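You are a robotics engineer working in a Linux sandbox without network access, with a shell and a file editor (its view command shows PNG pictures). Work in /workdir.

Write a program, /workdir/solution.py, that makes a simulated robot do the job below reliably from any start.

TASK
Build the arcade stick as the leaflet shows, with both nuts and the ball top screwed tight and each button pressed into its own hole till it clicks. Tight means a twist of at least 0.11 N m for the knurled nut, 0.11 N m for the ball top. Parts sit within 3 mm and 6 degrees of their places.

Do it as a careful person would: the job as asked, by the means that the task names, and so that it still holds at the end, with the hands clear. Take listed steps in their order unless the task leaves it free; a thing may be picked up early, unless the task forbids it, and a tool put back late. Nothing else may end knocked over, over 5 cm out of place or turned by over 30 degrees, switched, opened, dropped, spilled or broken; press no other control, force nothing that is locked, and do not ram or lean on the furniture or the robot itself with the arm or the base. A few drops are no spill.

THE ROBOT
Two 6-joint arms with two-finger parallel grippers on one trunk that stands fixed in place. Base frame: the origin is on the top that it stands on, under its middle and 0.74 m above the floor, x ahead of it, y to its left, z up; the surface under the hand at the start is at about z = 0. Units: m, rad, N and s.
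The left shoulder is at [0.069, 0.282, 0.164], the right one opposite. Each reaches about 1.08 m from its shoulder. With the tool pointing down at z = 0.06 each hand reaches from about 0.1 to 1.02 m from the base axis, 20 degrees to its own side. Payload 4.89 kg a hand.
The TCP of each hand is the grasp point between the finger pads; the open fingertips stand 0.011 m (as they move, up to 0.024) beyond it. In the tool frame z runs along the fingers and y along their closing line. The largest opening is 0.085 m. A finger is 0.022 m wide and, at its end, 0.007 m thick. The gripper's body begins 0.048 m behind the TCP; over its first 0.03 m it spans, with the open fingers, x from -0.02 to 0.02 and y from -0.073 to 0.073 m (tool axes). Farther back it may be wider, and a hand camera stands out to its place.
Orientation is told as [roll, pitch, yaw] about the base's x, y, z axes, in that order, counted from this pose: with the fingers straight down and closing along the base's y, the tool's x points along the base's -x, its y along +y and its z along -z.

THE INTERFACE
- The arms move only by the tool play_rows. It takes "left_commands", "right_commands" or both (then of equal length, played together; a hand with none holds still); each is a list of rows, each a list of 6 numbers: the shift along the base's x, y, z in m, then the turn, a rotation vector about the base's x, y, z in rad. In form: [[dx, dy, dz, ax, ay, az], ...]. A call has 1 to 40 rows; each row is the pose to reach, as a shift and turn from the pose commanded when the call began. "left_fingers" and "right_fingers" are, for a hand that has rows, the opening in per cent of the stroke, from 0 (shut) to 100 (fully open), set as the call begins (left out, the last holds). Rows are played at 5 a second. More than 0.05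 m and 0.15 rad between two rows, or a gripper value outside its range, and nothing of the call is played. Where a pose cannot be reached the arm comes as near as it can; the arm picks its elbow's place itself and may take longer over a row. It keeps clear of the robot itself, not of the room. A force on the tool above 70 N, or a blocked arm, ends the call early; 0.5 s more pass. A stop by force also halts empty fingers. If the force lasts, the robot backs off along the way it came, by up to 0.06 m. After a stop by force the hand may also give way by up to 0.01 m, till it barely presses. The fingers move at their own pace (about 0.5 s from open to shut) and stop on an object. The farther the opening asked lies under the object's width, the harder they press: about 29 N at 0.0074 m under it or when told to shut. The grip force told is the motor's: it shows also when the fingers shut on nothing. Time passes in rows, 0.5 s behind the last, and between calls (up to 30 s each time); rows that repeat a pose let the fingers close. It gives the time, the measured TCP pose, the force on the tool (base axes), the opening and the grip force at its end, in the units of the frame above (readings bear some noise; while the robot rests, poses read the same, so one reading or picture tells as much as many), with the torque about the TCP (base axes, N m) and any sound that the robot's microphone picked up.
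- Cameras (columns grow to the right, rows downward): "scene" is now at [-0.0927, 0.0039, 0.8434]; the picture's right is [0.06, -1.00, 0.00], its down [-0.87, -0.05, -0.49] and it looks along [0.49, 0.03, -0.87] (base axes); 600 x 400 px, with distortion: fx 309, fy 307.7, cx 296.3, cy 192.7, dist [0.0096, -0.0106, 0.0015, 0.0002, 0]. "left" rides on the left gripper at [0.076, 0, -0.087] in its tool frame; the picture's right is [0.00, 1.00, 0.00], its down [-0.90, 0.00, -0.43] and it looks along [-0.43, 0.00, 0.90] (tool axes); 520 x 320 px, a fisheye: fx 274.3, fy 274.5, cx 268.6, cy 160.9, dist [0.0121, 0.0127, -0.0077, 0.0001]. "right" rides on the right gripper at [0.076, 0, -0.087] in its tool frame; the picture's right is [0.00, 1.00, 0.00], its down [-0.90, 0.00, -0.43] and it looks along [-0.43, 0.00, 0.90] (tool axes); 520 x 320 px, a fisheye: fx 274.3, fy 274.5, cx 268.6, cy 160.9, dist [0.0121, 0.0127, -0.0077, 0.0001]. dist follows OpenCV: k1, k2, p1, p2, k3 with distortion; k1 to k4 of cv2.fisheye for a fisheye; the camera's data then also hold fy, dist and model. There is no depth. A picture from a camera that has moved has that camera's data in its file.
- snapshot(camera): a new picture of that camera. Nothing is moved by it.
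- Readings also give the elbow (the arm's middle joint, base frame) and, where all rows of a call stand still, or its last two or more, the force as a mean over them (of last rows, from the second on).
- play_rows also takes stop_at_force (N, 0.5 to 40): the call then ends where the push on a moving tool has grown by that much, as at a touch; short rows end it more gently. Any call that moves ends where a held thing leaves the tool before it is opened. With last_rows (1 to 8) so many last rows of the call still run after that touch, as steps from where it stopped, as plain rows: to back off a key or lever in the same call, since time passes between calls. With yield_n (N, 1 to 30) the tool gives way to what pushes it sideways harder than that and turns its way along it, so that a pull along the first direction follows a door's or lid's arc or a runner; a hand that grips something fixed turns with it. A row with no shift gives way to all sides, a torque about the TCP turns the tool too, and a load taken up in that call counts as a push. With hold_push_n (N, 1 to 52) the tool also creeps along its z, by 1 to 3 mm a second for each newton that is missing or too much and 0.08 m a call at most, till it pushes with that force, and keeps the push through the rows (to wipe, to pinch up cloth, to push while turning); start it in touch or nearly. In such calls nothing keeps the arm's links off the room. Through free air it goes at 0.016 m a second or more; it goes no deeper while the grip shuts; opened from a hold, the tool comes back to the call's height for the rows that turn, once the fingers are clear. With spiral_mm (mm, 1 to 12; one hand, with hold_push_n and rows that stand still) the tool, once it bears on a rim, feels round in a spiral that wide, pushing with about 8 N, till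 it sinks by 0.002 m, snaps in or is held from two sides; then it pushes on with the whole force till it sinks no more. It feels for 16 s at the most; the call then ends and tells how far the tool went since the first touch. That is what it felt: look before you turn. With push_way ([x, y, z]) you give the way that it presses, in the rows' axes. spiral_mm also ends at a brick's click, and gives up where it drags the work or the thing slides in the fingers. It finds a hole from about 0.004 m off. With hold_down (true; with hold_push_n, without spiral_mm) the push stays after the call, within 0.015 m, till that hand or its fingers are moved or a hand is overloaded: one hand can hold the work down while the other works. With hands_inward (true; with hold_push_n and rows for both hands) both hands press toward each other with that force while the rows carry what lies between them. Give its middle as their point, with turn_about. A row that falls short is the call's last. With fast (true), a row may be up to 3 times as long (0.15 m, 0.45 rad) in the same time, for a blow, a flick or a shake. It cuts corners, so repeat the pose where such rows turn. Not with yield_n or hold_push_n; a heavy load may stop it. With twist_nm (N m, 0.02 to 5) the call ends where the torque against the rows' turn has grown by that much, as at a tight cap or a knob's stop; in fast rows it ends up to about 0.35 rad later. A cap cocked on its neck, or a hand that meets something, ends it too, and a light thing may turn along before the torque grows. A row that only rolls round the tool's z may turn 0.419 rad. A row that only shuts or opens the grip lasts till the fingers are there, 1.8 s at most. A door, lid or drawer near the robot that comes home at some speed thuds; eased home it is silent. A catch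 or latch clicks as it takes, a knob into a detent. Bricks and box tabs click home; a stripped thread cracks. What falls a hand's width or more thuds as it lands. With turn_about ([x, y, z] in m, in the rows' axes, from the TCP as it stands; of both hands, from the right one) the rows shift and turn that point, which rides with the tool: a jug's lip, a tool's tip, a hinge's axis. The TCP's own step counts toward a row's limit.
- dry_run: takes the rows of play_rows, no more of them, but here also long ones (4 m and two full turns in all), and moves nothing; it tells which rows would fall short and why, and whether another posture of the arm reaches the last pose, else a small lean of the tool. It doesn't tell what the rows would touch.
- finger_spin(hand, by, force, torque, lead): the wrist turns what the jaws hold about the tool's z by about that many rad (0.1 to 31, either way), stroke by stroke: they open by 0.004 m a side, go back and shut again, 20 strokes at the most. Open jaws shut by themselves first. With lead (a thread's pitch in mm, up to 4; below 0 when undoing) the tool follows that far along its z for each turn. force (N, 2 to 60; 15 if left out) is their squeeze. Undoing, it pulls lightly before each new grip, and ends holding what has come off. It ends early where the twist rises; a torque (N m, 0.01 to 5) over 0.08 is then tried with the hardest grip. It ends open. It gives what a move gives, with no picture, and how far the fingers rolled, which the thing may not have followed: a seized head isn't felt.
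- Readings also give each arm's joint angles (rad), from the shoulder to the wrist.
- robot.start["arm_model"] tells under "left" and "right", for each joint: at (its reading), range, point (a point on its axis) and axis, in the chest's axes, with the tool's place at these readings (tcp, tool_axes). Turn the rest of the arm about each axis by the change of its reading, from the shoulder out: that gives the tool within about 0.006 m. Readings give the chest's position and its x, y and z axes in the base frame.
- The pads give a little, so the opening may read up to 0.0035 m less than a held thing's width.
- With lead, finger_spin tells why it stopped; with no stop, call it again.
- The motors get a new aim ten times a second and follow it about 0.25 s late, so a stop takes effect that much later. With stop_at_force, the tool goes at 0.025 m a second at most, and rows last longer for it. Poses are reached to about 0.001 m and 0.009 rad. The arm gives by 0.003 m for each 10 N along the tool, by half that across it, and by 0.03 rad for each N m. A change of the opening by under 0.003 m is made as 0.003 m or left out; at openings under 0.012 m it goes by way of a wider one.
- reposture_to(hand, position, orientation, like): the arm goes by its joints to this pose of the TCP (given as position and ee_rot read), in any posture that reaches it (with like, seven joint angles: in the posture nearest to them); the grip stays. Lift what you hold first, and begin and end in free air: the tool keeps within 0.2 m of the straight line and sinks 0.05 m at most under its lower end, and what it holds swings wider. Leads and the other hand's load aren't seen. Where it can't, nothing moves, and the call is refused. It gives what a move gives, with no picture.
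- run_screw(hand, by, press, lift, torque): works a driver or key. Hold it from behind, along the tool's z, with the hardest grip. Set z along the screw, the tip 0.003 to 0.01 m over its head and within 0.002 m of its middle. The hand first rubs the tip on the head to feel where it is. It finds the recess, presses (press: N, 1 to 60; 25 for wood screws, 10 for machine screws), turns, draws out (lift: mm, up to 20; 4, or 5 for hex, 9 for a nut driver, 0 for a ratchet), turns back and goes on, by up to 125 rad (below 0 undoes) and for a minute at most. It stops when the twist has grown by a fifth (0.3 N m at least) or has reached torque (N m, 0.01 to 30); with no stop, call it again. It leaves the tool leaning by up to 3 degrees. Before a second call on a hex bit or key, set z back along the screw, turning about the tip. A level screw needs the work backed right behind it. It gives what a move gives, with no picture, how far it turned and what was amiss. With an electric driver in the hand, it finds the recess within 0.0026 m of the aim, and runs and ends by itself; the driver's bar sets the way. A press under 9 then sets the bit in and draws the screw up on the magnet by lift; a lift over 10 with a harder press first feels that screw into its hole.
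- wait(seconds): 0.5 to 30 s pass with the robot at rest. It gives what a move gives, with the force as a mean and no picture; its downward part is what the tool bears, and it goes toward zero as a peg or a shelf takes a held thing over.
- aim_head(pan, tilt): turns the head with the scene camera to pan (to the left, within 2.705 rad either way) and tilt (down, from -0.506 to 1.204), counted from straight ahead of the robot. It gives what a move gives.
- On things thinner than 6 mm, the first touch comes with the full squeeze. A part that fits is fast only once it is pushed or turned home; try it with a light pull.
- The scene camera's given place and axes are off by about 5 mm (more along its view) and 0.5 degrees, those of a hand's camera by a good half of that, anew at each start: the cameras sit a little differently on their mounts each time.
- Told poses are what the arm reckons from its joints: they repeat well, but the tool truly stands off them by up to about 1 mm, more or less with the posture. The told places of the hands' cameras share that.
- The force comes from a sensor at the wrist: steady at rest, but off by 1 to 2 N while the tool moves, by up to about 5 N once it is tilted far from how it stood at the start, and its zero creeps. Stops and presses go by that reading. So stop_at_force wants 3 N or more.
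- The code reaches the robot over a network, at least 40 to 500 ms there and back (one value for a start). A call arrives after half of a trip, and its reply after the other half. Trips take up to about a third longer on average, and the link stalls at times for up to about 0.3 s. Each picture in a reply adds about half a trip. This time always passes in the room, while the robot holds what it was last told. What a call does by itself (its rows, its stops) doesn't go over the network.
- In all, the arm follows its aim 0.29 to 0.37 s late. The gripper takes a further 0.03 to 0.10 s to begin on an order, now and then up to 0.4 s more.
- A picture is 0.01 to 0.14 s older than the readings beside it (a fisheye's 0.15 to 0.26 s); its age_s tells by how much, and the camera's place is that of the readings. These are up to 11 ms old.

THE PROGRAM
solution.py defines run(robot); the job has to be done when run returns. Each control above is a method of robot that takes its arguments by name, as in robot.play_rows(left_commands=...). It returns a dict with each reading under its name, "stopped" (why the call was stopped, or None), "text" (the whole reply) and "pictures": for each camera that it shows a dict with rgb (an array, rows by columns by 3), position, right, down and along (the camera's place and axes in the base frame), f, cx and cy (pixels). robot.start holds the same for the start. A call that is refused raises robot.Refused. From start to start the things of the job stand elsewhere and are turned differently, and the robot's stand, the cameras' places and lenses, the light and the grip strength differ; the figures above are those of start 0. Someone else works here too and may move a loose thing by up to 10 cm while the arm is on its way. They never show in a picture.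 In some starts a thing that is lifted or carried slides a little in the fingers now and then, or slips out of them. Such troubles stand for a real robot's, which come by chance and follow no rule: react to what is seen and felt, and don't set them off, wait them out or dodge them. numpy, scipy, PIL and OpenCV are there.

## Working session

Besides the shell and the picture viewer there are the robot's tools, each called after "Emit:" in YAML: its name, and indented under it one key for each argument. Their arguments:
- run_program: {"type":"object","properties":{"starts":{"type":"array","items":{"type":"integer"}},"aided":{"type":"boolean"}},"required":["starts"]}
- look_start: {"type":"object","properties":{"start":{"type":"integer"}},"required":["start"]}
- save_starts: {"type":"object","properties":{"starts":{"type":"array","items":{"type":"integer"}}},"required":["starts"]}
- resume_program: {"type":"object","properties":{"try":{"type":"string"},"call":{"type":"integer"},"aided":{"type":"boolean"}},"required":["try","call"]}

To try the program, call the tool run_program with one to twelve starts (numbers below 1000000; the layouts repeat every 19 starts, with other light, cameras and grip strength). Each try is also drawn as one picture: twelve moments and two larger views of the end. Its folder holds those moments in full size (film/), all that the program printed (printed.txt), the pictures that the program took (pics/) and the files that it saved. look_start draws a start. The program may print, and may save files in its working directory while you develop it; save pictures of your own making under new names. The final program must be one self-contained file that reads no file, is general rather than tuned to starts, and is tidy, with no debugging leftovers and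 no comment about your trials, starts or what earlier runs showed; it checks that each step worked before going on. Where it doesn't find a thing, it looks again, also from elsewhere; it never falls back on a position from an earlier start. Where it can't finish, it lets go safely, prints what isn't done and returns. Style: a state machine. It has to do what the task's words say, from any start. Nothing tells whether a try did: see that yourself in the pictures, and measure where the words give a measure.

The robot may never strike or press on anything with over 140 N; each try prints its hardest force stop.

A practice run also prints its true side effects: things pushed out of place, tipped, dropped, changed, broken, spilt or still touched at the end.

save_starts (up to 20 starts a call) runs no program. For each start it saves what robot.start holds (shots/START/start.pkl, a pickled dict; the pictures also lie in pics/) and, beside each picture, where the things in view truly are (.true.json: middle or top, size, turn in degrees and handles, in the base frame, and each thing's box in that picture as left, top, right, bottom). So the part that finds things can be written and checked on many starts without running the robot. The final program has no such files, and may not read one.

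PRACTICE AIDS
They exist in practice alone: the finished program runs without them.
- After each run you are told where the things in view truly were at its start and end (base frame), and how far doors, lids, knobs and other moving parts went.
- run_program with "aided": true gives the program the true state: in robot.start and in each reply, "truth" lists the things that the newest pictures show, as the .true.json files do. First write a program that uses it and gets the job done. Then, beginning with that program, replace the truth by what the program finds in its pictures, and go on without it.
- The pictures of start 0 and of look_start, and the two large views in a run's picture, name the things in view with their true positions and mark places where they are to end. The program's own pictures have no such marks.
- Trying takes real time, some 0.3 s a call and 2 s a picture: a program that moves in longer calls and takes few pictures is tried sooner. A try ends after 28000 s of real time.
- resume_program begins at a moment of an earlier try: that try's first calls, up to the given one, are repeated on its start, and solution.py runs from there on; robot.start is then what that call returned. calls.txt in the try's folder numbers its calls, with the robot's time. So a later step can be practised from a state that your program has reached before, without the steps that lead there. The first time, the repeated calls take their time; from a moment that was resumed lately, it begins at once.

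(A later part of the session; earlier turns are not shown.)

```bash
cd /workdir; python3 -c "
import json
for s in range(19):
    d=json.load(open(f'shots/{s}/pics/000_scene.true.json'))
    print('---',s)
    for t in d['things']:
        print('  ',t['name'],t['centre'],t.get('size'),t.get('yaw'),t.get('tilt'),t.get('foot_top_z'))
"
python3 -c "
from PIL import Image
W=Image.new('RGB',(1800,1200))
for i in range(9):
    W.paste(Image.open(f'shots/{i}/pics/000_scene.png'),((i%3)*600,(i//3)*400))
W.save('m1.png')
W=Image.new('RGB',(1800,1600))
for i in range(10):
    W.paste(Image.open(f'shots/{i+9}/pics/000_scene.png'),((i%3)*600,(i//3)*400))
W.save('m2.png')
"
```

```text
--- 0
   arcade stick case [0.363, 0.0, 0.034] [0.26, 0.17, 0.057] -91.0 0 [0.005, 0.062]
   lever unit [0.43, 0.214, 0.041] [0.056, 0.1, 0.073] 72.0 0 [0.005, 0.078]
   shaft cover [0.285, 0.328, 0.02] [0.012, 0.012, 0.03] -167.0 0 [0.005, 0.036]
   dust washer [0.376, 0.3, 0.018] [0.037, 0.037, 0.002] -91.0 0 [0.017, 0.019]
   knurled nut [0.25, 0.185, 0.012] [0.015, 0.015, 0.013] -116.0 0 [0.005, 0.018]
   knurled nut [0.25, 0.257, 0.012] [0.015, 0.015, 0.013] -145.0 0 [0.005, 0.018]
   ball top [0.435, 0.313, 0.021] [0.035, 0.035, 0.032] -19.0 0 [0.005, 0.038]
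   small start button [0.489, 0.035, 0.019] [0.027, 0.027, 0.028] -68.0 0 [0.005, 0.033]
   green arcade button [0.464, -0.312, 0.019] [0.033, 0.033, 0.028] 59.0 0 [0.005, 0.033]
   yellow arcade button [0.36, -0.185, 0.019] [0.033, 0.033, 0.028] -91.0 0 [0.005, 0.033]
   red arcade button [0.249, -0.235, 0.019] [0.033, 0.033, 0.028] 115.0 0 [0.005, 0.033]
   white arcade button [0.241, -0.301, 0.019] [0.033, 0.033, 0.028] 163.0 0 [0.005, 0.033]
   blue arcade button [0.285, -0.184, 0.019] [0.033, 0.033, 0.028] -91.0 0 [0.005, 0.033]
   orange arcade button [0.39, -0.31, 0.019] [0.033, 0.033, 0.028] 143.0 0 [0.005, 0.033]
   arcade stick leaflet [0.625, 0.0, 0.133] [0.42, 0.193, 0.265] -90.0 0 [0.0, 0.265]
   microfibre cloth [0.453, 0.472, 0.019] None None None None
--- 1
   arcade stick case [0.37, 0.05, 0.034] [0.26, 0.17, 0.057] -90.0 0 [0.005, 0.062]
   lever unit [0.42, 0.25, 0.041] [0.056, 0.1, 0.073] -90.0 0 [0.005, 0.078]
   dust washer [0.38, 0.35, 0.018] [0.037, 0.037, 0.002] -90.0 0 [0.017, 0.019]
   knurled nut [0.271, 0.26, 0.012] [0.015, 0.015, 0.013] 93.0 0 [0.005, 0.018]
   knurled nut [0.244, 0.353, 0.012] [0.015, 0.015, 0.013] -91.0 0 [0.005, 0.018]
   ball top [0.487, 0.369, 0.021] [0.035, 0.035, 0.032] -14.0 0 [0.005, 0.038]
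   small start button [0.493, -0.05, 0.019] [0.027, 0.027, 0.028] 59.0 0 [0.005, 0.033]
   green arcade button [0.42, -0.291, 0.019] [0.033, 0.033, 0.028] -146.0 0 [0.005, 0.033]
   yellow arcade button [0.37, -0.135, 0.019] [0.033, 0.033, 0.028] -90.0 0 [0.005, 0.033]
   red arcade button [0.295, -0.199, 0.019] [0.033, 0.033, 0.028] -90.0 0 [0.005, 0.033]
   white arcade button [0.122, -0.255, 0.014] [0.033, 0.033, 0.028] -104.0 0 [0.0, 0.028]
   blue arcade button [0.26, -0.134, 0.019] [0.033, 0.033, 0.028] 89.0 0 [0.005, 0.033]
   orange arcade button [0.48, -0.254, 0.019] [0.033, 0.033, 0.028] -170.0 0 [0.005, 0.033]
   arcade stick leaflet [0.625, 0.05, 0.133] [0.42, 0.193, 0.265] -90.0 0 [0.0, 0.265]
   microfibre cloth [0.453, 0.522, 0.019] None None None None
   grey job tray [0.37, 0.05, 0.011] [0.72, 0.3, 0.022] -90.0 0 [0.0, 0.022]
--- 2
   arcade stick case [0.32, 0.0, 0.034] [0.26, 0.17, 0.057] -90.0 0 [0.005, 0.062]
   lever unit [0.367, 0.175, 0.041] [0.056, 0.1, 0.073] 92.0 0 [0.005, 0.078]
   shaft cover [0.187, 0.243, 0.02] [0.012, 0.012, 0.03] 69.0 0 [0.005, 0.036]
   dust washer [0.33, 0.3, 0.018] [0.037, 0.037, 0.002] -90.0 0 [0.017, 0.019]
   knurled nut [0.218, 0.192, 0.012] [0.015, 0.015, 0.013] 23.0 0 [0.005, 0.018]
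   knurled nut [0.27, 0.262, 0.012] [0.015, 0.015, 0.013] -99.0 0 [0.005, 0.018]
   ball top [0.445, 0.298, 0.021] [0.035, 0.035, 0.032] 146.0 0 [0.005, 0.038]
   small start button [0.387, -0.19, 0.019] [0.027, 0.027, 0.028] -100.0 0 [0.005, 0.033]
   green arcade button [0.372, -0.303, 0.019] [0.033, 0.033, 0.028] -35.0 0 [0.005, 0.033]
   yellow arcade button [0.32, -0.185, 0.019] [0.033, 0.033, 0.028] -90.0 0 [0.005, 0.033]
   red arcade button [0.189, -0.256, 0.019] [0.033, 0.033, 0.028] -124.0 0 [0.005, 0.033]
   white arcade button [0.245, -0.389, 0.014] [0.033, 0.033, 0.028] 8.0 0 [0.0, 0.028]
   blue arcade button [0.224, -0.188, 0.019] [0.033, 0.033, 0.028] 57.0 0 [0.005, 0.033]
   orange arcade button [0.444, -0.325, 0.019] [0.033, 0.033, 0.028] 63.0 0 [0.005, 0.033]
   arcade stick leaflet [0.575, 0.0, 0.133] [0.42, 0.193, 0.265] -90.0 0 [0.0, 0.265]
   microfibre cloth [0.403, 0.472, 0.019] None None None None
--- 3
   arcade stick case [0.359, 0.02, 0.034] [0.26, 0.17, 0.057] -180.0 0 [0.005, 0.062]
   lever unit [0.42, 0.15, 0.041] [0.056, 0.1, 0.073] -90.0 0 [0.005, 0.078]
   shaft cover [0.234, 0.275, 0.02] [0.012, 0.012, 0.03] 35.0 0 [0.005, 0.036]
   dust washer [0.381, 0.248, 0.018] [0.037, 0.037, 0.002] -87.0 0 [0.017, 0.019]
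   knurled nut [0.3, 0.135, 0.012] [0.015, 0.015, 0.013] -90.0 0 [0.005, 0.018]
   knurled nut [0.283, 0.298, 0.012] [0.015, 0.015, 0.013] 132.0 0 [0.005, 0.018]
   ball top [0.315, 0.241, 0.022] [0.035, 0.035, 0.032] -99.0 66 [-0.007, 0.051]
   small start button [0.351, -0.16, 0.019] [0.027, 0.027, 0.028] 0.0 0 [0.005, 0.033]
   green arcade button [0.486, -0.34, 0.019] [0.033, 0.033, 0.028] -25.0 0 [0.005, 0.033]
   yellow arcade button [0.431, -0.103, 0.019] [0.033, 0.033, 0.028] -87.0 0 [0.005, 0.033]
   red arcade button [0.165, -0.299, 0.014] [0.033, 0.033, 0.028] 75.0 0 [0.0, 0.028]
   white arcade button [0.206, -0.451, 0.014] [0.033, 0.033, 0.028] -164.0 0 [0.0, 0.028]
   blue arcade button [0.295, -0.235, 0.019] [0.033, 0.033, 0.028] -90.0 0 [0.005, 0.033]
   orange arcade button [0.407, -0.323, 0.019] [0.033, 0.033, 0.028] 148.0 0 [0.005, 0.033]
   arcade stick leaflet [0.625, -0.05, 0.133] [0.42, 0.193, 0.265] -90.0 0 [0.0, 0.265]
   microfibre cloth [0.453, 0.422, 0.019] None None None None
--- 4
   arcade stick case [0.362, -0.098, 0.034] [0.26, 0.17, 0.057] -177.0 0 [0.005, 0.062]
   lever unit [0.42, 0.1, 0.041] [0.056, 0.1, 0.073] -90.0 0 [0.005, 0.078]
   shaft cover [0.255, 0.194, 0.02] [0.012, 0.012, 0.03] 167.0 0 [0.005, 0.036]
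   dust washer [0.38, 0.2, 0.018] [0.037, 0.037, 0.002] -90.0 0 [0.017, 0.019]
   knurled nut [0.279, 0.086, 0.012] [0.015, 0.015, 0.013] -55.0 0 [0.005, 0.018]
   knurled nut [0.233, 0.126, 0.012] [0.015, 0.015, 0.013] 57.0 0 [0.005, 0.018]
   ball top [0.367, 0.337, 0.017] [0.035, 0.035, 0.032] 5.0 99 [-0.007, 0.04]
   small start button [0.473, -0.271, 0.019] [0.027, 0.027, 0.028] 141.0 0 [0.005, 0.033]
   green arcade button [0.474, -0.333, 0.019] [0.033, 0.033, 0.028] -16.0 0 [0.005, 0.033]
   yellow arcade button [0.419, -0.269, 0.019] [0.033, 0.033, 0.028] 9.0 0 [0.005, 0.033]
   red arcade button [0.253, -0.347, 0.019] [0.033, 0.033, 0.028] 24.0 0 [0.005, 0.033]
   white arcade button [0.315, -0.531, 0.014] [0.033, 0.033, 0.028] -54.0 0 [0.0, 0.028]
   blue arcade button [0.269, -0.287, 0.019] [0.033, 0.033, 0.028] 23.0 0 [0.005, 0.033]
   orange arcade button [0.473, -0.401, 0.019] [0.033, 0.033, 0.028] -154.0 0 [0.005, 0.033]
   arcade stick leaflet [0.625, -0.1, 0.133] [0.42, 0.193, 0.265] -90.0 0 [0.0, 0.265]
   microfibre cloth [0.453, 0.372, 0.019] None None None None
--- 5
   arcade stick case [0.37, -0.05, 0.034] [0.26, 0.17, 0.057] -90.0 0 [0.005, 0.062]
   lever unit [0.42, 0.15, 0.041] [0.056, 0.1, 0.073] -90.0 0 [0.005, 0.078]
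   shaft cover [0.273, 0.291, 0.02] [0.012, 0.012, 0.03] -169.0 0 [0.005, 0.036]
   dust washer [0.38, 0.25, 0.018] [0.037, 0.037, 0.002] -90.0 0 [0.017, 0.019]
   knurled nut [0.237, 0.165, 0.012] [0.015, 0.015, 0.013] -48.0 0 [0.005, 0.018]
   knurled nut [0.252, 0.253, 0.012] [0.015, 0.015, 0.013] -93.0 0 [0.005, 0.018]
   ball top [0.568, 0.3, 0.017] [0.035, 0.035, 0.032] 46.0 120 [-0.01, 0.043]
   small start button [0.418, -0.237, 0.019] [0.027, 0.027, 0.028] -172.0 0 [0.005, 0.033]
   green arcade button [0.491, -0.315, 0.019] [0.033, 0.033, 0.028] 51.0 0 [0.005, 0.033]
   yellow arcade button [0.37, -0.235, 0.019] [0.033, 0.033, 0.028] -90.0 0 [0.005, 0.033]
   red arcade button [0.285, -0.312, 0.019] [0.033, 0.033, 0.028] 87.0 0 [0.005, 0.033]
   white arcade button [0.302, -0.459, 0.014] [0.033, 0.033, 0.028] 39.0 0 [0.0, 0.028]
   blue arcade button [0.157, -0.245, 0.014] [0.033, 0.033, 0.028] -114.0 0 [0.0, 0.028]
   orange arcade button [0.412, -0.386, 0.019] [0.033, 0.033, 0.028] -32.0 0 [0.005, 0.033]
   arcade stick leaflet [0.625, -0.05, 0.133] [0.42, 0.193, 0.265] -90.0 0 [0.0, 0.265]
   grey job tray [0.37, -0.05, 0.011] [0.72, 0.3, 0.022] -90.0 0 [0.0, 0.022]
--- 6
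   arcade stick case [0.37, -0.05, 0.034] [0.26, 0.17, 0.057] -90.0 0 [0.005, 0.062]
   lever unit [0.46, 0.147, 0.041] [0.056, 0.1, 0.073] 3.0 0 [0.005, 0.078]
   shaft cover [0.317, 0.345, 0.015] [0.012, 0.012, 0.03] -160.0 0 [0.0, 0.031]
   dust washer [0.38, 0.25, 0.018] [0.037, 0.037, 0.002] -90.0 0 [0.017, 0.019]
   knurled nut [0.322, 0.172, 0.012] [0.015, 0.015, 0.013] 37.0 0 [0.005, 0.018]
   knurled nut [0.16, 0.176, 0.007] [0.015, 0.015, 0.013] 132.0 0 [0.0, 0.013]
   ball top [0.43, 0.242, 0.022] [0.035, 0.035, 0.032] 87.0 120 [-0.005, 0.048]
   small start button [0.419, -0.25, 0.019] [0.027, 0.027, 0.028] -54.0 0 [0.005, 0.033]
   green arcade button [0.455, -0.327, 0.019] [0.033, 0.033, 0.028] 3.0 0 [0.005, 0.033]
   yellow arcade button [0.492, -0.096, 0.019] [0.033, 0.033, 0.028] 100.0 0 [0.005, 0.033]
   red arcade button [0.295, -0.299, 0.019] [0.033, 0.033, 0.028] -90.0 0 [0.005, 0.033]
   white arcade button [0.312, -0.379, 0.019] [0.033, 0.033, 0.028] 89.0 0 [0.005, 0.033]
   blue arcade button [0.295, -0.235, 0.019] [0.033, 0.033, 0.028] -90.0 0 [0.005, 0.033]
   orange arcade button [0.345, -0.321, 0.019] [0.033, 0.033, 0.028] -2.0 0 [0.005, 0.033]
   arcade stick leaflet [0.625, -0.05, 0.133] [0.42, 0.193, 0.265] -90.0 0 [0.0, 0.265]
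   grey job tray [0.37, -0.05, 0.011] [0.72, 0.3, 0.022] -90.0 0 [0.0, 0.022]
--- 7
   arcade stick case [0.37, 0.0, 0.034] [0.26, 0.17, 0.057] -90.0 0 [0.005, 0.062]
   lever unit [0.469, 0.218, 0.041] [0.056, 0.1, 0.073] 176.0 0 [0.005, 0.078]
   shaft cover [0.262, 0.296, 0.02] [0.012, 0.012, 0.03] 123.0 0 [0.005, 0.036]
   dust washer [0.38, 0.3, 0.018] [0.037, 0.037, 0.002] -90.0 0 [0.017, 0.019]
   knurled nut [0.164, 0.196, 0.007] [0.015, 0.015, 0.013] -105.0 0 [0.0, 0.013]
   knurled nut [0.309, 0.224, 0.012] [0.015, 0.015, 0.013] -76.0 0 [0.005, 0.018]
   ball top [0.478, 0.341, 0.021] [0.035, 0.035, 0.032] 23.0 0 [0.005, 0.038]
   small start button [0.485, -0.19, 0.019] [0.027, 0.027, 0.028] -114.0 0 [0.005, 0.033]
   green arcade button [0.343, -0.34, 0.019] [0.033, 0.033, 0.028] -84.0 0 [0.005, 0.033]
   yellow arcade button [0.498, -0.099, 0.019] [0.033, 0.033, 0.028] 0.0 0 [0.005, 0.033]
   red arcade button [0.269, -0.247, 0.019] [0.033, 0.033, 0.028] -169.0 0 [0.005, 0.033]
   white arcade button [0.204, -0.385, 0.014] [0.033, 0.033, 0.028] 67.0 0 [0.0, 0.028]
   blue arcade button [0.295, -0.185, 0.019] [0.033, 0.033, 0.028] -90.0 0 [0.005, 0.033]
   orange arcade button [0.415, -0.282, 0.019] [0.033, 0.033, 0.028] -39.0 0 [0.005, 0.033]
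   arcade stick leaflet [0.625, 0.0, 0.133] [0.42, 0.193, 0.265] -90.0 0 [0.0, 0.265]
   grey job tray [0.37, 0.0, 0.011] [0.72, 0.3, 0.022] -90.0 0 [0.0, 0.022]
--- 8
   arcade stick case [0.32, -0.05, 0.034] [0.26, 0.17, 0.057] -90.0 0 [0.005, 0.062]
   lever unit [0.323, 0.167, 0.041] [0.056, 0.1, 0.073] 0.0 0 [0.005, 0.078]
   shaft cover [0.16, 0.297, 0.015] [0.012, 0.012, 0.03] -144.0 0 [0.0, 0.031]
   dust washer [0.33, 0.25, 0.018] [0.037, 0.037, 0.002] -90.0 0 [0.017, 0.019]
   knurled nut [0.25, 0.135, 0.012] [0.015, 0.015, 0.013] -90.0 0 [0.005, 0.018]
   knurled nut [0.267, 0.292, 0.012] [0.015, 0.015, 0.013] 180.0 0 [0.005, 0.018]
   ball top [0.44, 0.274, 0.021] [0.035, 0.035, 0.032] -27.0 0 [0.005, 0.038]
   small start button [0.412, -0.27, 0.019] [0.027, 0.027, 0.028] 100.0 0 [0.005, 0.033]
   green arcade button [0.413, -0.32, 0.019] [0.033, 0.033, 0.028] -84.0 0 [0.005, 0.033]
   yellow arcade button [0.412, -0.216, 0.019] [0.033, 0.033, 0.028] 173.0 0 [0.005, 0.033]
   red arcade button [0.245, -0.299, 0.019] [0.033, 0.033, 0.028] -90.0 0 [0.005, 0.033]
   white arcade button [0.245, -0.363, 0.019] [0.033, 0.033, 0.028] -90.0 0 [0.005, 0.033]
   blue arcade button [0.214, -0.24, 0.019] [0.033, 0.033, 0.028] 160.0 0 [0.005, 0.033]
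   orange arcade button [0.343, -0.332, 0.019] [0.033, 0.033, 0.028] -72.0 0 [0.005, 0.033]
   arcade stick leaflet [0.575, -0.05, 0.133] [0.42, 0.193, 0.265] -90.0 0 [0.0, 0.265]
   microfibre cloth [0.403, 0.422, 0.019] None None None None
--- 9
   arcade stick case [0.37, -0.1, 0.034] [0.26, 0.17, 0.057] -90.0 0 [0.005, 0.062]
   lever unit [0.455, 0.121, 0.041] [0.056, 0.1, 0.073] 5.0 0 [0.005, 0.078]
   shaft cover [0.292, 0.292, 0.015] [0.012, 0.012, 0.03] 112.0 0 [0.0, 0.031]
   dust washer [0.38, 0.2, 0.018] [0.037, 0.037, 0.002] -90.0 0 [0.017, 0.019]
   knurled nut [0.249, 0.086, 0.012] [0.015, 0.015, 0.013] 39.0 0 [0.005, 0.018]
   knurled nut [0.165, 0.15, 0.007] [0.015, 0.015, 0.013] -110.0 0 [0.0, 0.013]
   ball top [0.464, 0.24, 0.021] [0.035, 0.035, 0.032] 105.0 0 [0.005, 0.038]
   small start button [0.488, -0.113, 0.019] [0.027, 0.027, 0.028] -100.0 0 [0.005, 0.033]
   green arcade button [0.346, -0.422, 0.019] [0.033, 0.033, 0.028] 85.0 0 [0.005, 0.033]
   yellow arcade button [0.37, -0.285, 0.019] [0.033, 0.033, 0.028] -90.0 0 [0.005, 0.033]
   red arcade button [0.241, -0.324, 0.019] [0.033, 0.033, 0.028] 87.0 0 [0.005, 0.033]
   white arcade button [0.24, -0.386, 0.019] [0.033, 0.033, 0.028] 10.0 0 [0.005, 0.033]
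   blue arcade button [0.295, -0.285, 0.019] [0.033, 0.033, 0.028] -90.0 0 [0.005, 0.033]
   orange arcade button [0.456, -0.397, 0.019] [0.033, 0.033, 0.028] -109.0 0 [0.005, 0.033]
   arcade stick leaflet [0.625, -0.1, 0.133] [0.42, 0.193, 0.265] -90.0 0 [0.0, 0.265]
   grey job tray [0.37, -0.1, 0.011] [0.72, 0.3, 0.022] -90.0 0 [0.0, 0.022]
--- 10
   arcade stick case [0.37, -0.05, 0.034] [0.26, 0.17, 0.057] -90.0 0 [0.005, 0.062]
   lever unit [0.42, 0.15, 0.041] [0.056, 0.1, 0.073] -90.0 0 [0.005, 0.078]
   shaft cover [0.304, 0.293, 0.02] [0.012, 0.012, 0.03] 167.0 0 [0.005, 0.036]
   dust washer [0.38, 0.25, 0.018] [0.037, 0.037, 0.002] -90.0 0 [0.017, 0.019]
   knurled nut [0.209, 0.152, 0.007] [0.015, 0.015, 0.013] 124.0 0 [0.0, 0.013]
   knurled nut [0.252, 0.268, 0.012] [0.015, 0.015, 0.013] 101.0 0 [0.005, 0.018]
   ball top [0.595, 0.339, 0.017] [0.035, 0.035, 0.032] -68.0 99 [-0.007, 0.04]
   small start button [0.321, -0.216, 0.019] [0.027, 0.027, 0.028] 89.0 0 [0.005, 0.033]
   green arcade button [0.452, -0.328, 0.019] [0.033, 0.033, 0.028] 48.0 0 [0.005, 0.033]
   yellow arcade button [0.48, -0.216, 0.019] [0.033, 0.033, 0.028] -61.0 0 [0.005, 0.033]
   red arcade button [0.276, -0.303, 0.019] [0.033, 0.033, 0.028] 159.0 0 [0.005, 0.033]
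   white arcade button [0.316, -0.478, 0.014] [0.033, 0.033, 0.028] 32.0 0 [0.0, 0.028]
   blue arcade button [0.269, -0.23, 0.019] [0.033, 0.033, 0.028] -137.0 0 [0.005, 0.033]
   orange arcade button [0.387, -0.324, 0.019] [0.033, 0.033, 0.028] 72.0 0 [0.005, 0.033]
   arcade stick leaflet [0.625, -0.05, 0.133] [0.42, 0.193, 0.265] -90.0 0 [0.0, 0.265]
   microfibre cloth [0.453, 0.422, 0.019] None None None None
--- 11
   arcade stick case [0.37, 0.0, 0.034] [0.26, 0.17, 0.057] -90.0 0 [0.005, 0.062]
   lever unit [0.42, 0.2, 0.041] [0.056, 0.1, 0.073] -90.0 0 [0.005, 0.078]
   shaft cover [0.306, 0.249, 0.02] [0.012, 0.012, 0.03] -24.0 0 [0.005, 0.036]
   dust washer [0.38, 0.3, 0.018] [0.037, 0.037, 0.002] -90.0 0 [0.017, 0.019]
   knurled nut [0.345, 0.226, 0.012] [0.015, 0.015, 0.013] -64.0 0 [0.005, 0.018]
   knurled nut [0.195, 0.314, 0.008] [0.015, 0.015, 0.013] -104.0 90 [-0.003, 0.019]
   ball top [0.477, 0.342, 0.022] [0.035, 0.035, 0.032] 150.0 82 [-0.005, 0.049]
   small start button [0.494, -0.051, 0.019] [0.027, 0.027, 0.028] -24.0 0 [0.005, 0.033]
   green arcade button [0.459, -0.294, 0.019] [0.033, 0.033, 0.028] -25.0 0 [0.005, 0.033]
   yellow arcade button [0.382, -0.169, 0.019] [0.033, 0.033, 0.028] 163.0 0 [0.005, 0.033]
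   red arcade button [0.149, -0.232, 0.014] [0.033, 0.033, 0.028] -120.0 0 [0.0, 0.028]
   white arcade button [0.336, -0.33, 0.019] [0.033, 0.033, 0.028] 115.0 0 [0.005, 0.033]
   blue arcade button [0.295, -0.185, 0.019] [0.033, 0.033, 0.028] -90.0 0 [0.005, 0.033]
   orange arcade button [0.37, -0.249, 0.019] [0.033, 0.033, 0.028] -90.0 0 [0.005, 0.033]
   arcade stick leaflet [0.625, 0.0, 0.133] [0.42, 0.193, 0.265] -90.0 0 [0.0, 0.265]
   microfibre cloth [0.453, 0.472, 0.019] None None None None
--- 12
   arcade stick case [0.37, 0.0, 0.034] [0.26, 0.17, 0.057] -90.0 0 [0.005, 0.062]
   lever unit [0.427, 0.174, 0.041] [0.056, 0.1, 0.073] 93.0 0 [0.005, 0.078]
   shaft cover [0.274, 0.332, 0.02] [0.012, 0.012, 0.03] -56.0 0 [0.005, 0.036]
   dust washer [0.38, 0.3, 0.018] [0.037, 0.037, 0.002] -90.0 0 [0.017, 0.019]
   knurled nut [0.3, 0.185, 0.012] [0.015, 0.015, 0.013] -90.0 0 [0.005, 0.018]
   knurled nut [0.211, 0.271, 0.007] [0.015, 0.015, 0.013] -34.0 0 [0.0, 0.013]
   ball top [0.57, 0.319, 0.017] [0.035, 0.035, 0.032] -135.0 145 [-0.011, 0.044]
   small start button [0.448, -0.215, 0.019] [0.027, 0.027, 0.028] -90.0 0 [0.005, 0.033]
   green arcade button [0.486, -0.317, 0.019] [0.033, 0.033, 0.028] -179.0 0 [0.005, 0.033]
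   yellow arcade button [0.396, -0.19, 0.019] [0.033, 0.033, 0.028] -109.0 0 [0.005, 0.033]
   red arcade button [0.248, -0.278, 0.019] [0.033, 0.033, 0.028] 21.0 0 [0.005, 0.033]
   white arcade button [0.216, -0.401, 0.014] [0.033, 0.033, 0.028] 93.0 0 [0.0, 0.028]
   blue arcade button [0.241, -0.186, 0.019] [0.033, 0.033, 0.028] 61.0 0 [0.005, 0.033]
   orange arcade button [0.426, -0.307, 0.019] [0.033, 0.033, 0.028] 127.0 0 [0.005, 0.033]
   arcade stick leaflet [0.625, 0.0, 0.133] [0.42, 0.193, 0.265] -90.0 0 [0.0, 0.265]
   microfibre cloth [0.453, 0.472, 0.019] None None None None
--- 13
   arcade stick case [0.375, -0.022, 0.034] [0.26, 0.17, 0.057] 8.0 0 [0.005, 0.062]
   lever unit [0.42, 0.15, 0.041] [0.056, 0.1, 0.073] -90.0 0 [0.005, 0.078]
   shaft cover [0.208, 0.318, 0.015] [0.012, 0.012, 0.03] 50.0 0 [0.0, 0.031]
   dust washer [0.38, 0.25, 0.018] [0.037, 0.037, 0.002] -90.0 0 [0.017, 0.019]
   knurled nut [0.144, 0.155, 0.007] [0.015, 0.015, 0.013] -52.0 0 [0.0, 0.013]
   knurled nut [0.311, 0.248, 0.012] [0.015, 0.015, 0.013] 76.0 0 [0.005, 0.018]
   ball top [0.487, 0.336, 0.017] [0.035, 0.035, 0.032] -3.0 93 [-0.005, 0.039]
   small start button [0.448, -0.265, 0.019] [0.027, 0.027, 0.028] -90.0 0 [0.005, 0.033]
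   green arcade button [0.348, -0.331, 0.019] [0.033, 0.033, 0.028] -143.0 0 [0.005, 0.033]
   yellow arcade button [0.348, -0.235, 0.019] [0.033, 0.033, 0.028] -120.0 0 [0.005, 0.033]
   red arcade button [0.251, -0.298, 0.019] [0.033, 0.033, 0.028] -136.0 0 [0.005, 0.033]
   white arcade button [0.188, -0.374, 0.014] [0.033, 0.033, 0.028] 98.0 0 [0.0, 0.028]
   blue arcade button [0.24, -0.237, 0.019] [0.033, 0.033, 0.028] 89.0 0 [0.005, 0.033]
   orange arcade button [0.422, -0.362, 0.019] [0.033, 0.033, 0.028] -65.0 0 [0.005, 0.033]
   arcade stick leaflet [0.625, -0.05, 0.133] [0.42, 0.193, 0.265] -90.0 0 [0.0, 0.265]
   microfibre cloth [0.453, 0.422, 0.019] None None None None
--- 14
   arcade stick case [0.37, 0.0, 0.034] [0.26, 0.17, 0.057] -90.0 0 [0.005, 0.062]
   lever unit [0.42, 0.2, 0.041] [0.056, 0.1, 0.073] -90.0 0 [0.005, 0.078]
   shaft cover [0.237, 0.284, 0.02] [0.012, 0.012, 0.03] 130.0 0 [0.005, 0.036]
   dust washer [0.38, 0.3, 0.018] [0.037, 0.037, 0.002] -90.0 0 [0.017, 0.019]
   knurled nut [0.3, 0.185, 0.012] [0.015, 0.015, 0.013] -90.0 0 [0.005, 0.018]
   knurled nut [0.226, 0.418, 0.007] [0.015, 0.015, 0.013] -10.0 0 [0.0, 0.013]
   ball top [0.483, 0.359, 0.027] [0.035, 0.035, 0.032] 127.0 0 [0.011, 0.044]
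   small start button [0.482, -0.161, 0.019] [0.027, 0.027, 0.028] 21.0 0 [0.005, 0.033]
   green arcade button [0.406, -0.305, 0.019] [0.033, 0.033, 0.028] -153.0 0 [0.005, 0.033]
   yellow arcade button [0.375, -0.202, 0.019] [0.033, 0.033, 0.028] -104.0 0 [0.005, 0.033]
   red arcade button [0.241, -0.245, 0.019] [0.033, 0.033, 0.028] -69.0 0 [0.005, 0.033]
   white arcade button [0.244, -0.426, 0.014] [0.033, 0.033, 0.028] 32.0 0 [0.0, 0.028]
   blue arcade button [0.268, -0.189, 0.019] [0.033, 0.033, 0.028] 19.0 0 [0.005, 0.033]
   orange arcade button [0.494, -0.292, 0.019] [0.033, 0.033, 0.028] -171.0 0 [0.005, 0.033]
   arcade stick leaflet [0.625, 0.0, 0.133] [0.42, 0.193, 0.265] -90.0 0 [0.0, 0.265]
   microfibre cloth [0.453, 0.472, 0.019] None None None None
--- 15
   arcade stick case [0.37, -0.05, 0.034] [0.26, 0.17, 0.057] -90.0 0 [0.005, 0.062]
   lever unit [0.438, 0.14, 0.041] [0.056, 0.1, 0.073] 89.0 0 [0.005, 0.078]
   shaft cover [0.146, 0.236, 0.015] [0.012, 0.012, 0.03] -99.0 0 [0.0, 0.031]
   dust washer [0.38, 0.25, 0.018] [0.037, 0.037, 0.002] -90.0 0 [0.017, 0.019]
   knurled nut [0.3, 0.135, 0.012] [0.015, 0.015, 0.013] -90.0 0 [0.005, 0.018]
   knurled nut [0.245, 0.297, 0.012] [0.015, 0.015, 0.013] 50.0 0 [0.005, 0.018]
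   ball top [0.5, 0.233, 0.022] [0.035, 0.035, 0.032] -27.0 120 [-0.008, 0.051]
   small start button [0.448, -0.265, 0.019] [0.027, 0.027, 0.028] -90.0 0 [0.005, 0.033]
   green arcade button [0.496, -0.35, 0.019] [0.033, 0.033, 0.028] -169.0 0 [0.005, 0.033]
   yellow arcade button [0.415, -0.22, 0.019] [0.033, 0.033, 0.028] -98.0 0 [0.005, 0.033]
   red arcade button [0.189, -0.328, 0.014] [0.033, 0.033, 0.028] 147.0 0 [0.0, 0.028]
   white arcade button [0.248, -0.379, 0.019] [0.033, 0.033, 0.028] -7.0 0 [0.005, 0.033]
   blue arcade button [0.262, -0.248, 0.019] [0.033, 0.033, 0.028] 35.0 0 [0.005, 0.033]
   orange arcade button [0.332, -0.298, 0.019] [0.033, 0.033, 0.028] -114.0 0 [0.005, 0.033]
   arcade stick leaflet [0.625, -0.05, 0.133] [0.42, 0.193, 0.265] -90.0 0 [0.0, 0.265]
   microfibre cloth [0.453, 0.422, 0.019] None None None None
--- 16
   arcade stick case [0.391, -0.032, 0.034] [0.26, 0.17, 0.057] -97.0 0 [0.005, 0.062]
   lever unit [0.343, 0.17, 0.041] [0.056, 0.1, 0.073] -81.0 0 [0.005, 0.078]
   shaft cover [0.265, 0.198, 0.02] [0.012, 0.012, 0.03] 166.0 0 [0.005, 0.036]
   dust washer [0.379, 0.249, 0.018] [0.037, 0.037, 0.002] -91.0 0 [0.017, 0.019]
   knurled nut [0.248, 0.145, 0.012] [0.015, 0.015, 0.013] 179.0 0 [0.005, 0.018]
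   knurled nut [0.284, 0.345, 0.007] [0.015, 0.015, 0.013] 73.0 0 [0.0, 0.013]
   ball top [0.448, 0.232, 0.021] [0.035, 0.035, 0.032] -136.0 0 [0.005, 0.038]
   small start button [0.474, -0.267, 0.019] [0.027, 0.027, 0.028] -180.0 0 [0.005, 0.033]
   green arcade button [0.464, -0.365, 0.019] [0.033, 0.033, 0.028] -153.0 0 [0.005, 0.033]
   yellow arcade button [0.385, -0.227, 0.019] [0.033, 0.033, 0.028] 71.0 0 [0.005, 0.033]
   red arcade button [0.269, -0.329, 0.019] [0.033, 0.033, 0.028] -104.0 0 [0.005, 0.033]
   white arcade button [0.287, -0.389, 0.019] [0.033, 0.033, 0.028] 173.0 0 [0.005, 0.033]
   blue arcade button [0.277, -0.242, 0.019] [0.033, 0.033, 0.028] 157.0 0 [0.005, 0.033]
   orange arcade button [0.353, -0.369, 0.019] [0.033, 0.033, 0.028] -116.0 0 [0.005, 0.033]
   arcade stick leaflet [0.625, -0.05, 0.133] [0.42, 0.193, 0.265] -90.0 0 [0.0, 0.265]
   microfibre cloth [0.453, 0.422, 0.019] None None None None
--- 17
   arcade stick case [0.37, -0.05, 0.034] [0.26, 0.17, 0.057] -90.0 0 [0.005, 0.062]
   lever unit [0.375, 0.155, 0.041] [0.056, 0.1, 0.073] -77.0 0 [0.005, 0.078]
   shaft cover [0.255, 0.169, 0.02] [0.012, 0.012, 0.03] -172.0 0 [0.005, 0.036]
   dust washer [0.38, 0.25, 0.018] [0.037, 0.037, 0.002] -90.0 0 [0.017, 0.019]
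   knurled nut [0.199, 0.167, 0.007] [0.015, 0.015, 0.013] 39.0 0 [0.0, 0.013]
   knurled nut [0.235, 0.294, 0.012] [0.015, 0.015, 0.013] 159.0 0 [0.005, 0.018]
   ball top [0.485, 0.248, 0.021] [0.035, 0.035, 0.032] -23.0 0 [0.005, 0.038]
   small start button [0.491, -0.224, 0.019] [0.027, 0.027, 0.028] -32.0 0 [0.005, 0.033]
   green arcade button [0.482, -0.289, 0.019] [0.033, 0.033, 0.028] 19.0 0 [0.005, 0.033]
   yellow arcade button [0.399, -0.233, 0.019] [0.033, 0.033, 0.028] 73.0 0 [0.005, 0.033]
   red arcade button [0.239, -0.282, 0.019] [0.033, 0.033, 0.028] -122.0 0 [0.005, 0.033]
   white arcade button [0.317, -0.375, 0.019] [0.033, 0.033, 0.028] 51.0 0 [0.005, 0.033]
   blue arcade button [0.309, -0.236, 0.019] [0.033, 0.033, 0.028] -128.0 0 [0.005, 0.033]
   orange arcade button [0.383, -0.293, 0.019] [0.033, 0.033, 0.028] -118.0 0 [0.005, 0.033]
   arcade stick leaflet [0.625, -0.05, 0.133] [0.42, 0.193, 0.265] -90.0 0 [0.0, 0.265]
   grey job tray [0.37, -0.05, 0.011] [0.72, 0.3, 0.022] -90.0 0 [0.0, 0.022]
--- 18
   arcade stick case [0.32, -0.1, 0.034] [0.26, 0.17, 0.057] -90.0 0 [0.005, 0.062]
   lever unit [0.335, 0.101, 0.041] [0.056, 0.1, 0.073] -31.0 0 [0.005, 0.078]
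   shaft cover [0.206, 0.249, 0.02] [0.012, 0.012, 0.03] -90.0 0 [0.005, 0.036]
   dust washer [0.33, 0.2, 0.018] [0.037, 0.037, 0.002] -90.0 0 [0.017, 0.019]
   knurled nut [0.201, 0.101, 0.012] [0.015, 0.015, 0.013] 69.0 0 [0.005, 0.018]
   knurled nut [0.191, 0.162, 0.012] [0.015, 0.015, 0.013] -20.0 0 [0.005, 0.018]
   ball top [0.43, 0.226, 0.021] [0.035, 0.035, 0.032] 8.0 0 [0.005, 0.038]
   small start button [0.436, -0.227, 0.019] [0.027, 0.027, 0.028] -151.0 0 [0.005, 0.033]
   green arcade button [0.397, -0.429, 0.019] [0.033, 0.033, 0.028] 143.0 0 [0.005, 0.033]
   yellow arcade button [0.32, -0.285, 0.019] [0.033, 0.033, 0.028] -90.0 0 [0.005, 0.033]
   red arcade button [0.202, -0.338, 0.019] [0.033, 0.033, 0.028] -46.0 0 [0.005, 0.033]
   white arcade button [0.15, -0.51, 0.014] [0.033, 0.033, 0.028] 150.0 0 [0.0, 0.028]
   blue arcade button [0.245, -0.285, 0.019] [0.033, 0.033, 0.028] -90.0 0 [0.005, 0.033]
   orange arcade button [0.343, -0.43, 0.019] [0.033, 0.033, 0.028] 85.0 0 [0.005, 0.033]
   arcade stick leaflet [0.575, -0.1, 0.133] [0.42, 0.193, 0.265] -90.0 0 [0.0, 0.265]
   microfibre cloth [0.403, 0.372, 0.019] None None None None
```

View /workdir/m1.png

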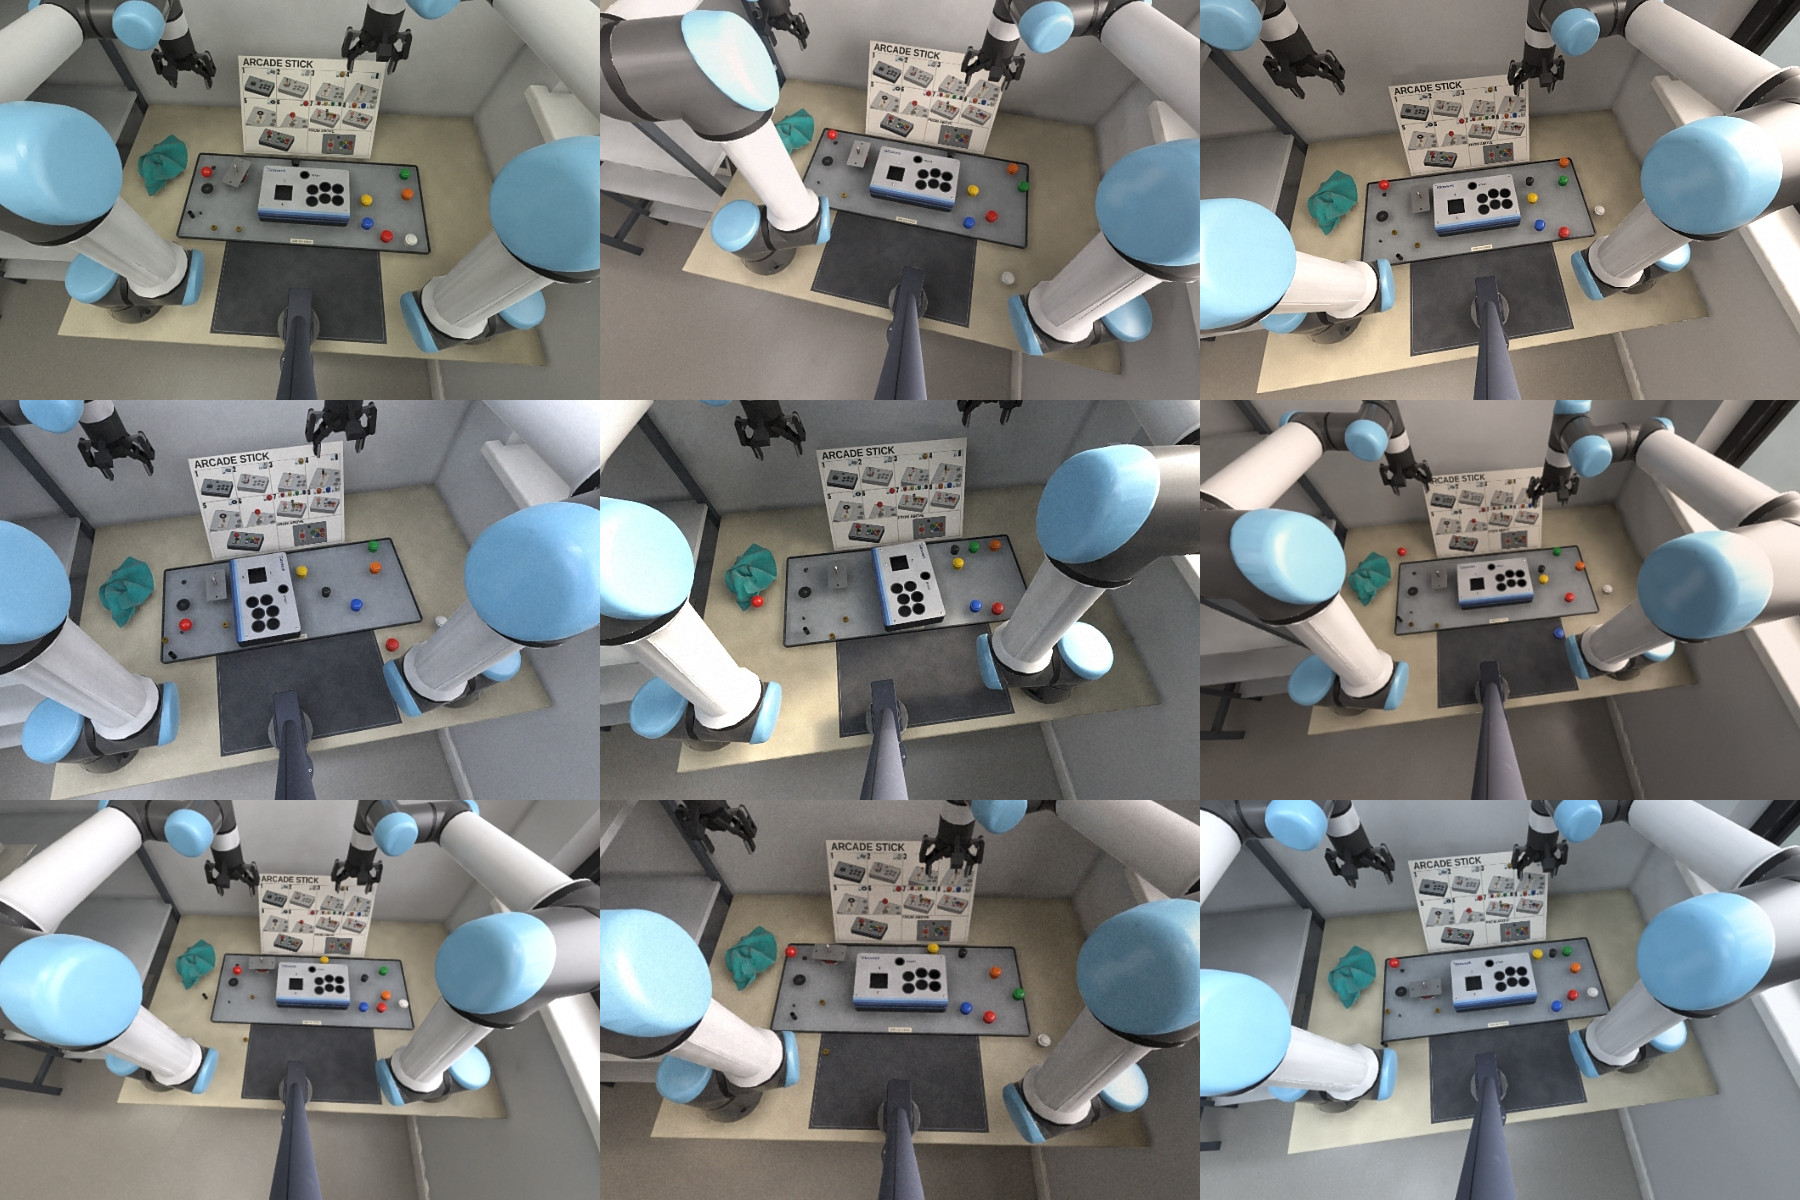

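```bash
mkdir -p /workdir/dev; cd /workdir; cat > dev/base.py <<'EOF'
import math, json, pickle
import numpy as np, cv2
from scipy.spatial.transform import Rotation as Rot
R0 = np.diag([-1.0, 1.0, -1.0])
CAM_T = np.array([0.076, 0, -0.087])
def rpy(r): return Rot.from_euler('xyz', r).as_matrix()
class Bot:
    def __init__(s, robot):
        s.r = robot; s.last = robot.start; s.cmd = {}; s.n = 0
        for h in ('left', 'right'): s.sync(h)
    def pos(s, h): return np.array(s.last[h + '_position'])
    def rot(s, h): return rpy(s.last[h + '_ee_rot'])
    def sync(s, h): s.cmd[h] = (s.pos(h), s.rot(h))
    def show(s, h, tag=''):
        l = s.last
        print(tag, h, 't', l['time'], 'p', l[h+'_position'], 'r', l[h+'_ee_rot'], 'F', l[h+'_contact_force'], 'T', l[h+'_ft_torque'], 'w', l[h+'_width'], 'g', l[h+'_grip_force'], 'stop', l['stopped'])
    def move(s, h, p=None, R=None, fingers=None, step=0.04, astep=0.13, hold=0, **kw):
        p0, Ra = s.cmd[h]
        p = p0 if p is None else np.array(p, float); R = Ra if R is None else R
        d = p - p0; rv = Rot.from_matrix(R @ Ra.T).as_rotvec()
        n = max(1, int(math.ceil(max(np.linalg.norm(d) / step, np.linalg.norm(rv) / astep))))
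        rows = [list(np.r_[d, rv] * (i + 1) / n) for i in range(n)]
        rows += [rows[-1]] * hold
        assert len(rows) <= 40
        a = {h + '_commands': [[float(x) for x in r] for r in rows]}
        if fingers is not None: a[h + '_fingers'] = float(np.clip(fingers / 0.085 * 100, 0, 100))
        s.last = s.r.play_rows(**a, **kw)
        s.cmd[h] = (p, R)
        if s.last['stopped'] or kw: s.sync(h)
        return s.last
    def snap(s, c, name=None):
        r = s.r.snapshot(camera=c)
        p = r['pictures'][c]
        if name: pickle.dump(p, open(name + '.pkl', 'wb'))
        return p
    def cam_to(s, h, c, R, **kw):
        return s.move(h, np.array(c) - R @ R0 @ CAM_T, R, **kw)
EOF
cat dev/base.py > solution.py; cat >> solution.py <<'EOF'
def run(robot):
    b = Bot(robot)
    print(list(robot.start.keys()))
    R = rpy([0, -math.radians(38), 0])
    n = np.array([-0.89, 0, 0.45]); up = np.array([0.45, 0, 0.89])
    c0 = np.array([0.597, 0, 0.133])
    b.move('left', [0.4, 0.4, 0.3])
    b.move('right', [0.4, -0.14, 0.35])
    b.cam_to('right', c0 + n * 0.27, R, hold=2); print(b.last['text']); print(b.last.keys())
    b.snap('right', 'leaf_all')
    for i, (y, u) in enumerate([(0.13, 0.11), (0, 0.11), (-0.13, 0.11), (-0.13, 0.03), (0, 0.03), (0.13, 0.03), (0.1, -0.05), (-0.1, -0.05)]):
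        b.cam_to('right', c0 + n * 0.165 + up * u + [0, y, 0], R, hold=2); b.show('right')
        b.snap('right', 'leaf_%d' % i)
    b.move('right', [0.35, -0.1, 0.25], np.eye(3))
    for i, p in enumerate([(0.38, 0, 0.14), (0.38, 0.06, 0.11), (0.38, -0.06, 0.11), (0.33, -0.2, 0.11), (0.36, -0.185, 0.06)]):
        b.move('right', p, hold=2); b.show('right'); b.snap('right', 'r_%d' % i)
    b.move('right', [0.35, -0.3, 0.25])
    for i, p in enumerate([(0.43, 0.214, 0.16), (0.43, 0.214, 0.11), (0.40, 0.31, 0.11), (0.40, 0.31, 0.07), (0.285, 0.30, 0.08), (0.25, 0.22, 0.06)]):
        b.move('left', p, hold=2); b.show('left'); b.snap('left', 'l_%d' % i)
    b.move('left', [0.35, 0.3, 0.25])
EOF
```

```text
(no output)
```

Emit:
run_program:
  starts: [0]
  aided: true

```text
start 0: the program ran to its end; ended at 49 s after 45 calls; force stops 0; side effects: none; picture: runs/002_start0/film.png
truly, at the start (base frame, m): arcade stick case middle [0.363, 0.0, 0.034], turned -91.0 degrees; lever unit middle [0.43, 0.214, 0.041], turned 72.0 degrees; shaft cover middle [0.285, 0.328, 0.02], turned -167.0 degrees; dust washer middle [0.376, 0.3, 0.018], turned -91.0 degrees; knurled nut middle [0.25, 0.185, 0.012], turned -116.0 degrees; knurled nut middle [0.25, 0.257, 0.012], turned -145.0 degrees; ball top middle [0.435, 0.313, 0.021], turned -19.0 degrees; small start button middle [0.489, 0.035, 0.019], turned -68.0 degrees; green arcade button middle [0.464, -0.312, 0.019], turned 59.0 degrees; yellow arcade button middle [0.36, -0.185, 0.019], turned -91.0 degrees; red arcade button middle [0.249, -0.235, 0.019], turned 115.0 degrees; white arcade button middle [0.241, -0.301, 0.019], turned 163.0 degrees; blue arcade button middle [0.285, -0.184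, 0.019], turned -91.0 degrees; orange arcade button middle [0.39, -0.31, 0.019], turned 143.0 degrees; arcade stick leaflet middle [0.625, 0.0, 0.133], turned -90.0 degrees; microfibre cloth middle [0.453, 0.472, 0.019], its own corners [[0.443, 0.539, 0.001], [0.343, 0.473, 0.01], [0.379, 0.451, 0.049], [0.596, 0.472, 0.001]], 28% lying open
truly, at the end (base frame, m): arcade stick case middle [0.363, 0.0, 0.034], turned -91.0 degrees; lever unit middle [0.43, 0.214, 0.041], turned 72.0 degrees; shaft cover middle [0.285, 0.328, 0.02], turned -167.0 degrees; dust washer middle [0.376, 0.3, 0.018], turned -91.0 degrees; knurled nut middle [0.25, 0.185, 0.012], turned -116.0 degrees; knurled nut middle [0.25, 0.257, 0.012], turned -145.0 degrees; ball top middle [0.435, 0.313, 0.021], turned -19.0 degrees; small start button middle [0.489, 0.035, 0.019], turned -68.0 degrees; green arcade button middle [0.464, -0.312, 0.019], turned 59.0 degrees; yellow arcade button middle [0.36, -0.185, 0.019], turned -91.0 degrees; red arcade button middle [0.249, -0.235, 0.019], turned 115.0 degrees; white arcade button middle [0.241, -0.301, 0.019], turned 163.0 degrees; blue arcade button middle [0.285, -0.184, 0.019], turned -91.0 degrees; orange arcade button middle [0.39, -0.31, 0.019], turned 143.0 degrees; microfibre cloth middle [0.453, 0.472, 0.019], its own corners [[0.443, 0.539, 0.001], [0.343, 0.473, 0.01], [0.379, 0.451, 0.049], [0.596, 0.472, 0.001]], 28% lying open; grey job tray middle [0.363, 0.0, 0.011], turned -91.0 degrees
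s', 'head pan, tilt', 'truth', 'pictures'])
 right t 8.0 p [0.6129, 0.1302, 0.2827] r [0.0, -0.66, -0.002] F [-1.1, 0.2, 0.1] T [-0.05, -0.13, 0.0] w 0.0851 g 0.1 stop None
 right t 10.1 p [0.6126, -0.0, 0.2833] r [0.002, -0.662, -0.002] F [-0.5, 1.2, -0.2] T [-0.17, -0.08, -0.1] w 0.0851 g 0.0 stop None
 right t 12.2 p [0.6134, -0.1297, 0.2831] r [0.002, -0.662, -0.002] F [-1.3, 1.4, 0.4] T [-0.18, -0.12, -0.1] w 0.0851 g 0.0 stop None
 right t 13.8 p [0.5769, -0.1301, 0.212] r [0.0, -0.662, -0.002] F [0.1, 1.5, 0.6] T [-0.19, 0.04, -0.1] w 0.0851 g 0.0 stop None
 right t 15.9 p [0.5776, -0.0, 0.2119] r [0.0, -0.662, -0.002] F [-0.7, 0.5, 0.1] T [-0.07, -0.1, -0.01] w 0.0851 g 0.0 stop None
 right t 18.0 p [0.5765, 0.1299, 0.2118] r [0.0, -0.66, -0.002] F [-0.6, 0.0, -0.2] T [-0.02, -0.1, 0.02] w 0.0851 g 0.0 stop None
 right t 19.9 p [0.541, 0.0995, 0.1412] r [0.002, -0.662, -0.002] F [-0.4, 1.1, 0.9] T [-0.15, 0.02, -0.07] w 0.0851 g 0.0 stop None
 right t 22.1 p [0.5408, -0.1, 0.1412] r [0.002, -0.662, -0.002] F [-0.6, 1.0, 0.0] T [-0.13, -0.06, -0.08] w 0.0851 g 0.1 stop None
 right t 26.1 p [0.3801, 0.0003, 0.1396] r [-0.004, 0.002, 0.003] F [-0.4, -0.3, 0.5] T [0.04, -0.07, -0.01] w 0.0851 g 0.0 stop None
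 right t 27.8 p [0.3802, 0.0604, 0.1099] r [-0.004, 0.002, 0.003] F [-0.2, -0.6, 0.1] T [0.06, -0.04, -0.01] w 0.0851 g 0.0 stop None
 right t 29.7 p [0.38, -0.0599, 0.1094] r [-0.004, 0.002, 0.003] F [0.0, 0.1, 0.3] T [0.0, 0.01, -0.02] w 0.0851 g 0.1 stop None
 right t 31.8 p [0.3301, -0.2, 0.1096] r [-0.004, 0.002, 0.003] F [-0.5, -0.5, 0.4] T [0.09, -0.05, -0.01] w 0.0851 g 0.0 stop None
 right t 33.4 p [0.3599, -0.1851, 0.0598] r [-0.004, 0.002, 0.003] F [-0.5, -0.3, 0.3] T [0.04, -0.06, -0.02] w 0.0851 g 0.0 stop None
 left t 37.8 p [0.4296, 0.2138, 0.1599] r [0.0, 0.0, 0.0] F [-0.2, 0.5, 0.1] T [-0.09, 0.01, 0.0] w 0.0851 g 0.1 stop None
 left t 39.5 p [0.4298, 0.2138, 0.1097] r [0.0, 0.0, 0.0] F [0.0, 0.3, -0.2] T [-0.02, 0.0, -0.01] w 0.0851 g 0.0 stop None
 left t 41.4 p [0.4003, 0.3095, 0.11] r [0.0, 0.0, 0.0] F [-0.3, -0.5, -0.2] T [0.08, -0.02, -0.01] w 0.0851 g 0.1 stop None
 left t 42.9 p [0.3997, 0.3099, 0.07] r [0.0, 0.0, 0.0] F [0.1, 0.2, 0.0] T [-0.02, 0.02, -0.01] w 0.0851 g 0.0 stop None
 left t 44.7 p [0.2849, 0.3004, 0.0795] r [0.0, 0.0, 0.0] F [0.2, 0.2, -0.1] T [-0.03, 0.05, 0.01] w 0.0851 g 0.1 stop None
 left t 46.6 p [0.25, 0.2203, 0.06] r [0.0, 0.0, 0.0] F [0.0, 0.5, 0.0] T [-0.07, 0.01, -0.02] w 0.0851 g 0.1 stop None
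```

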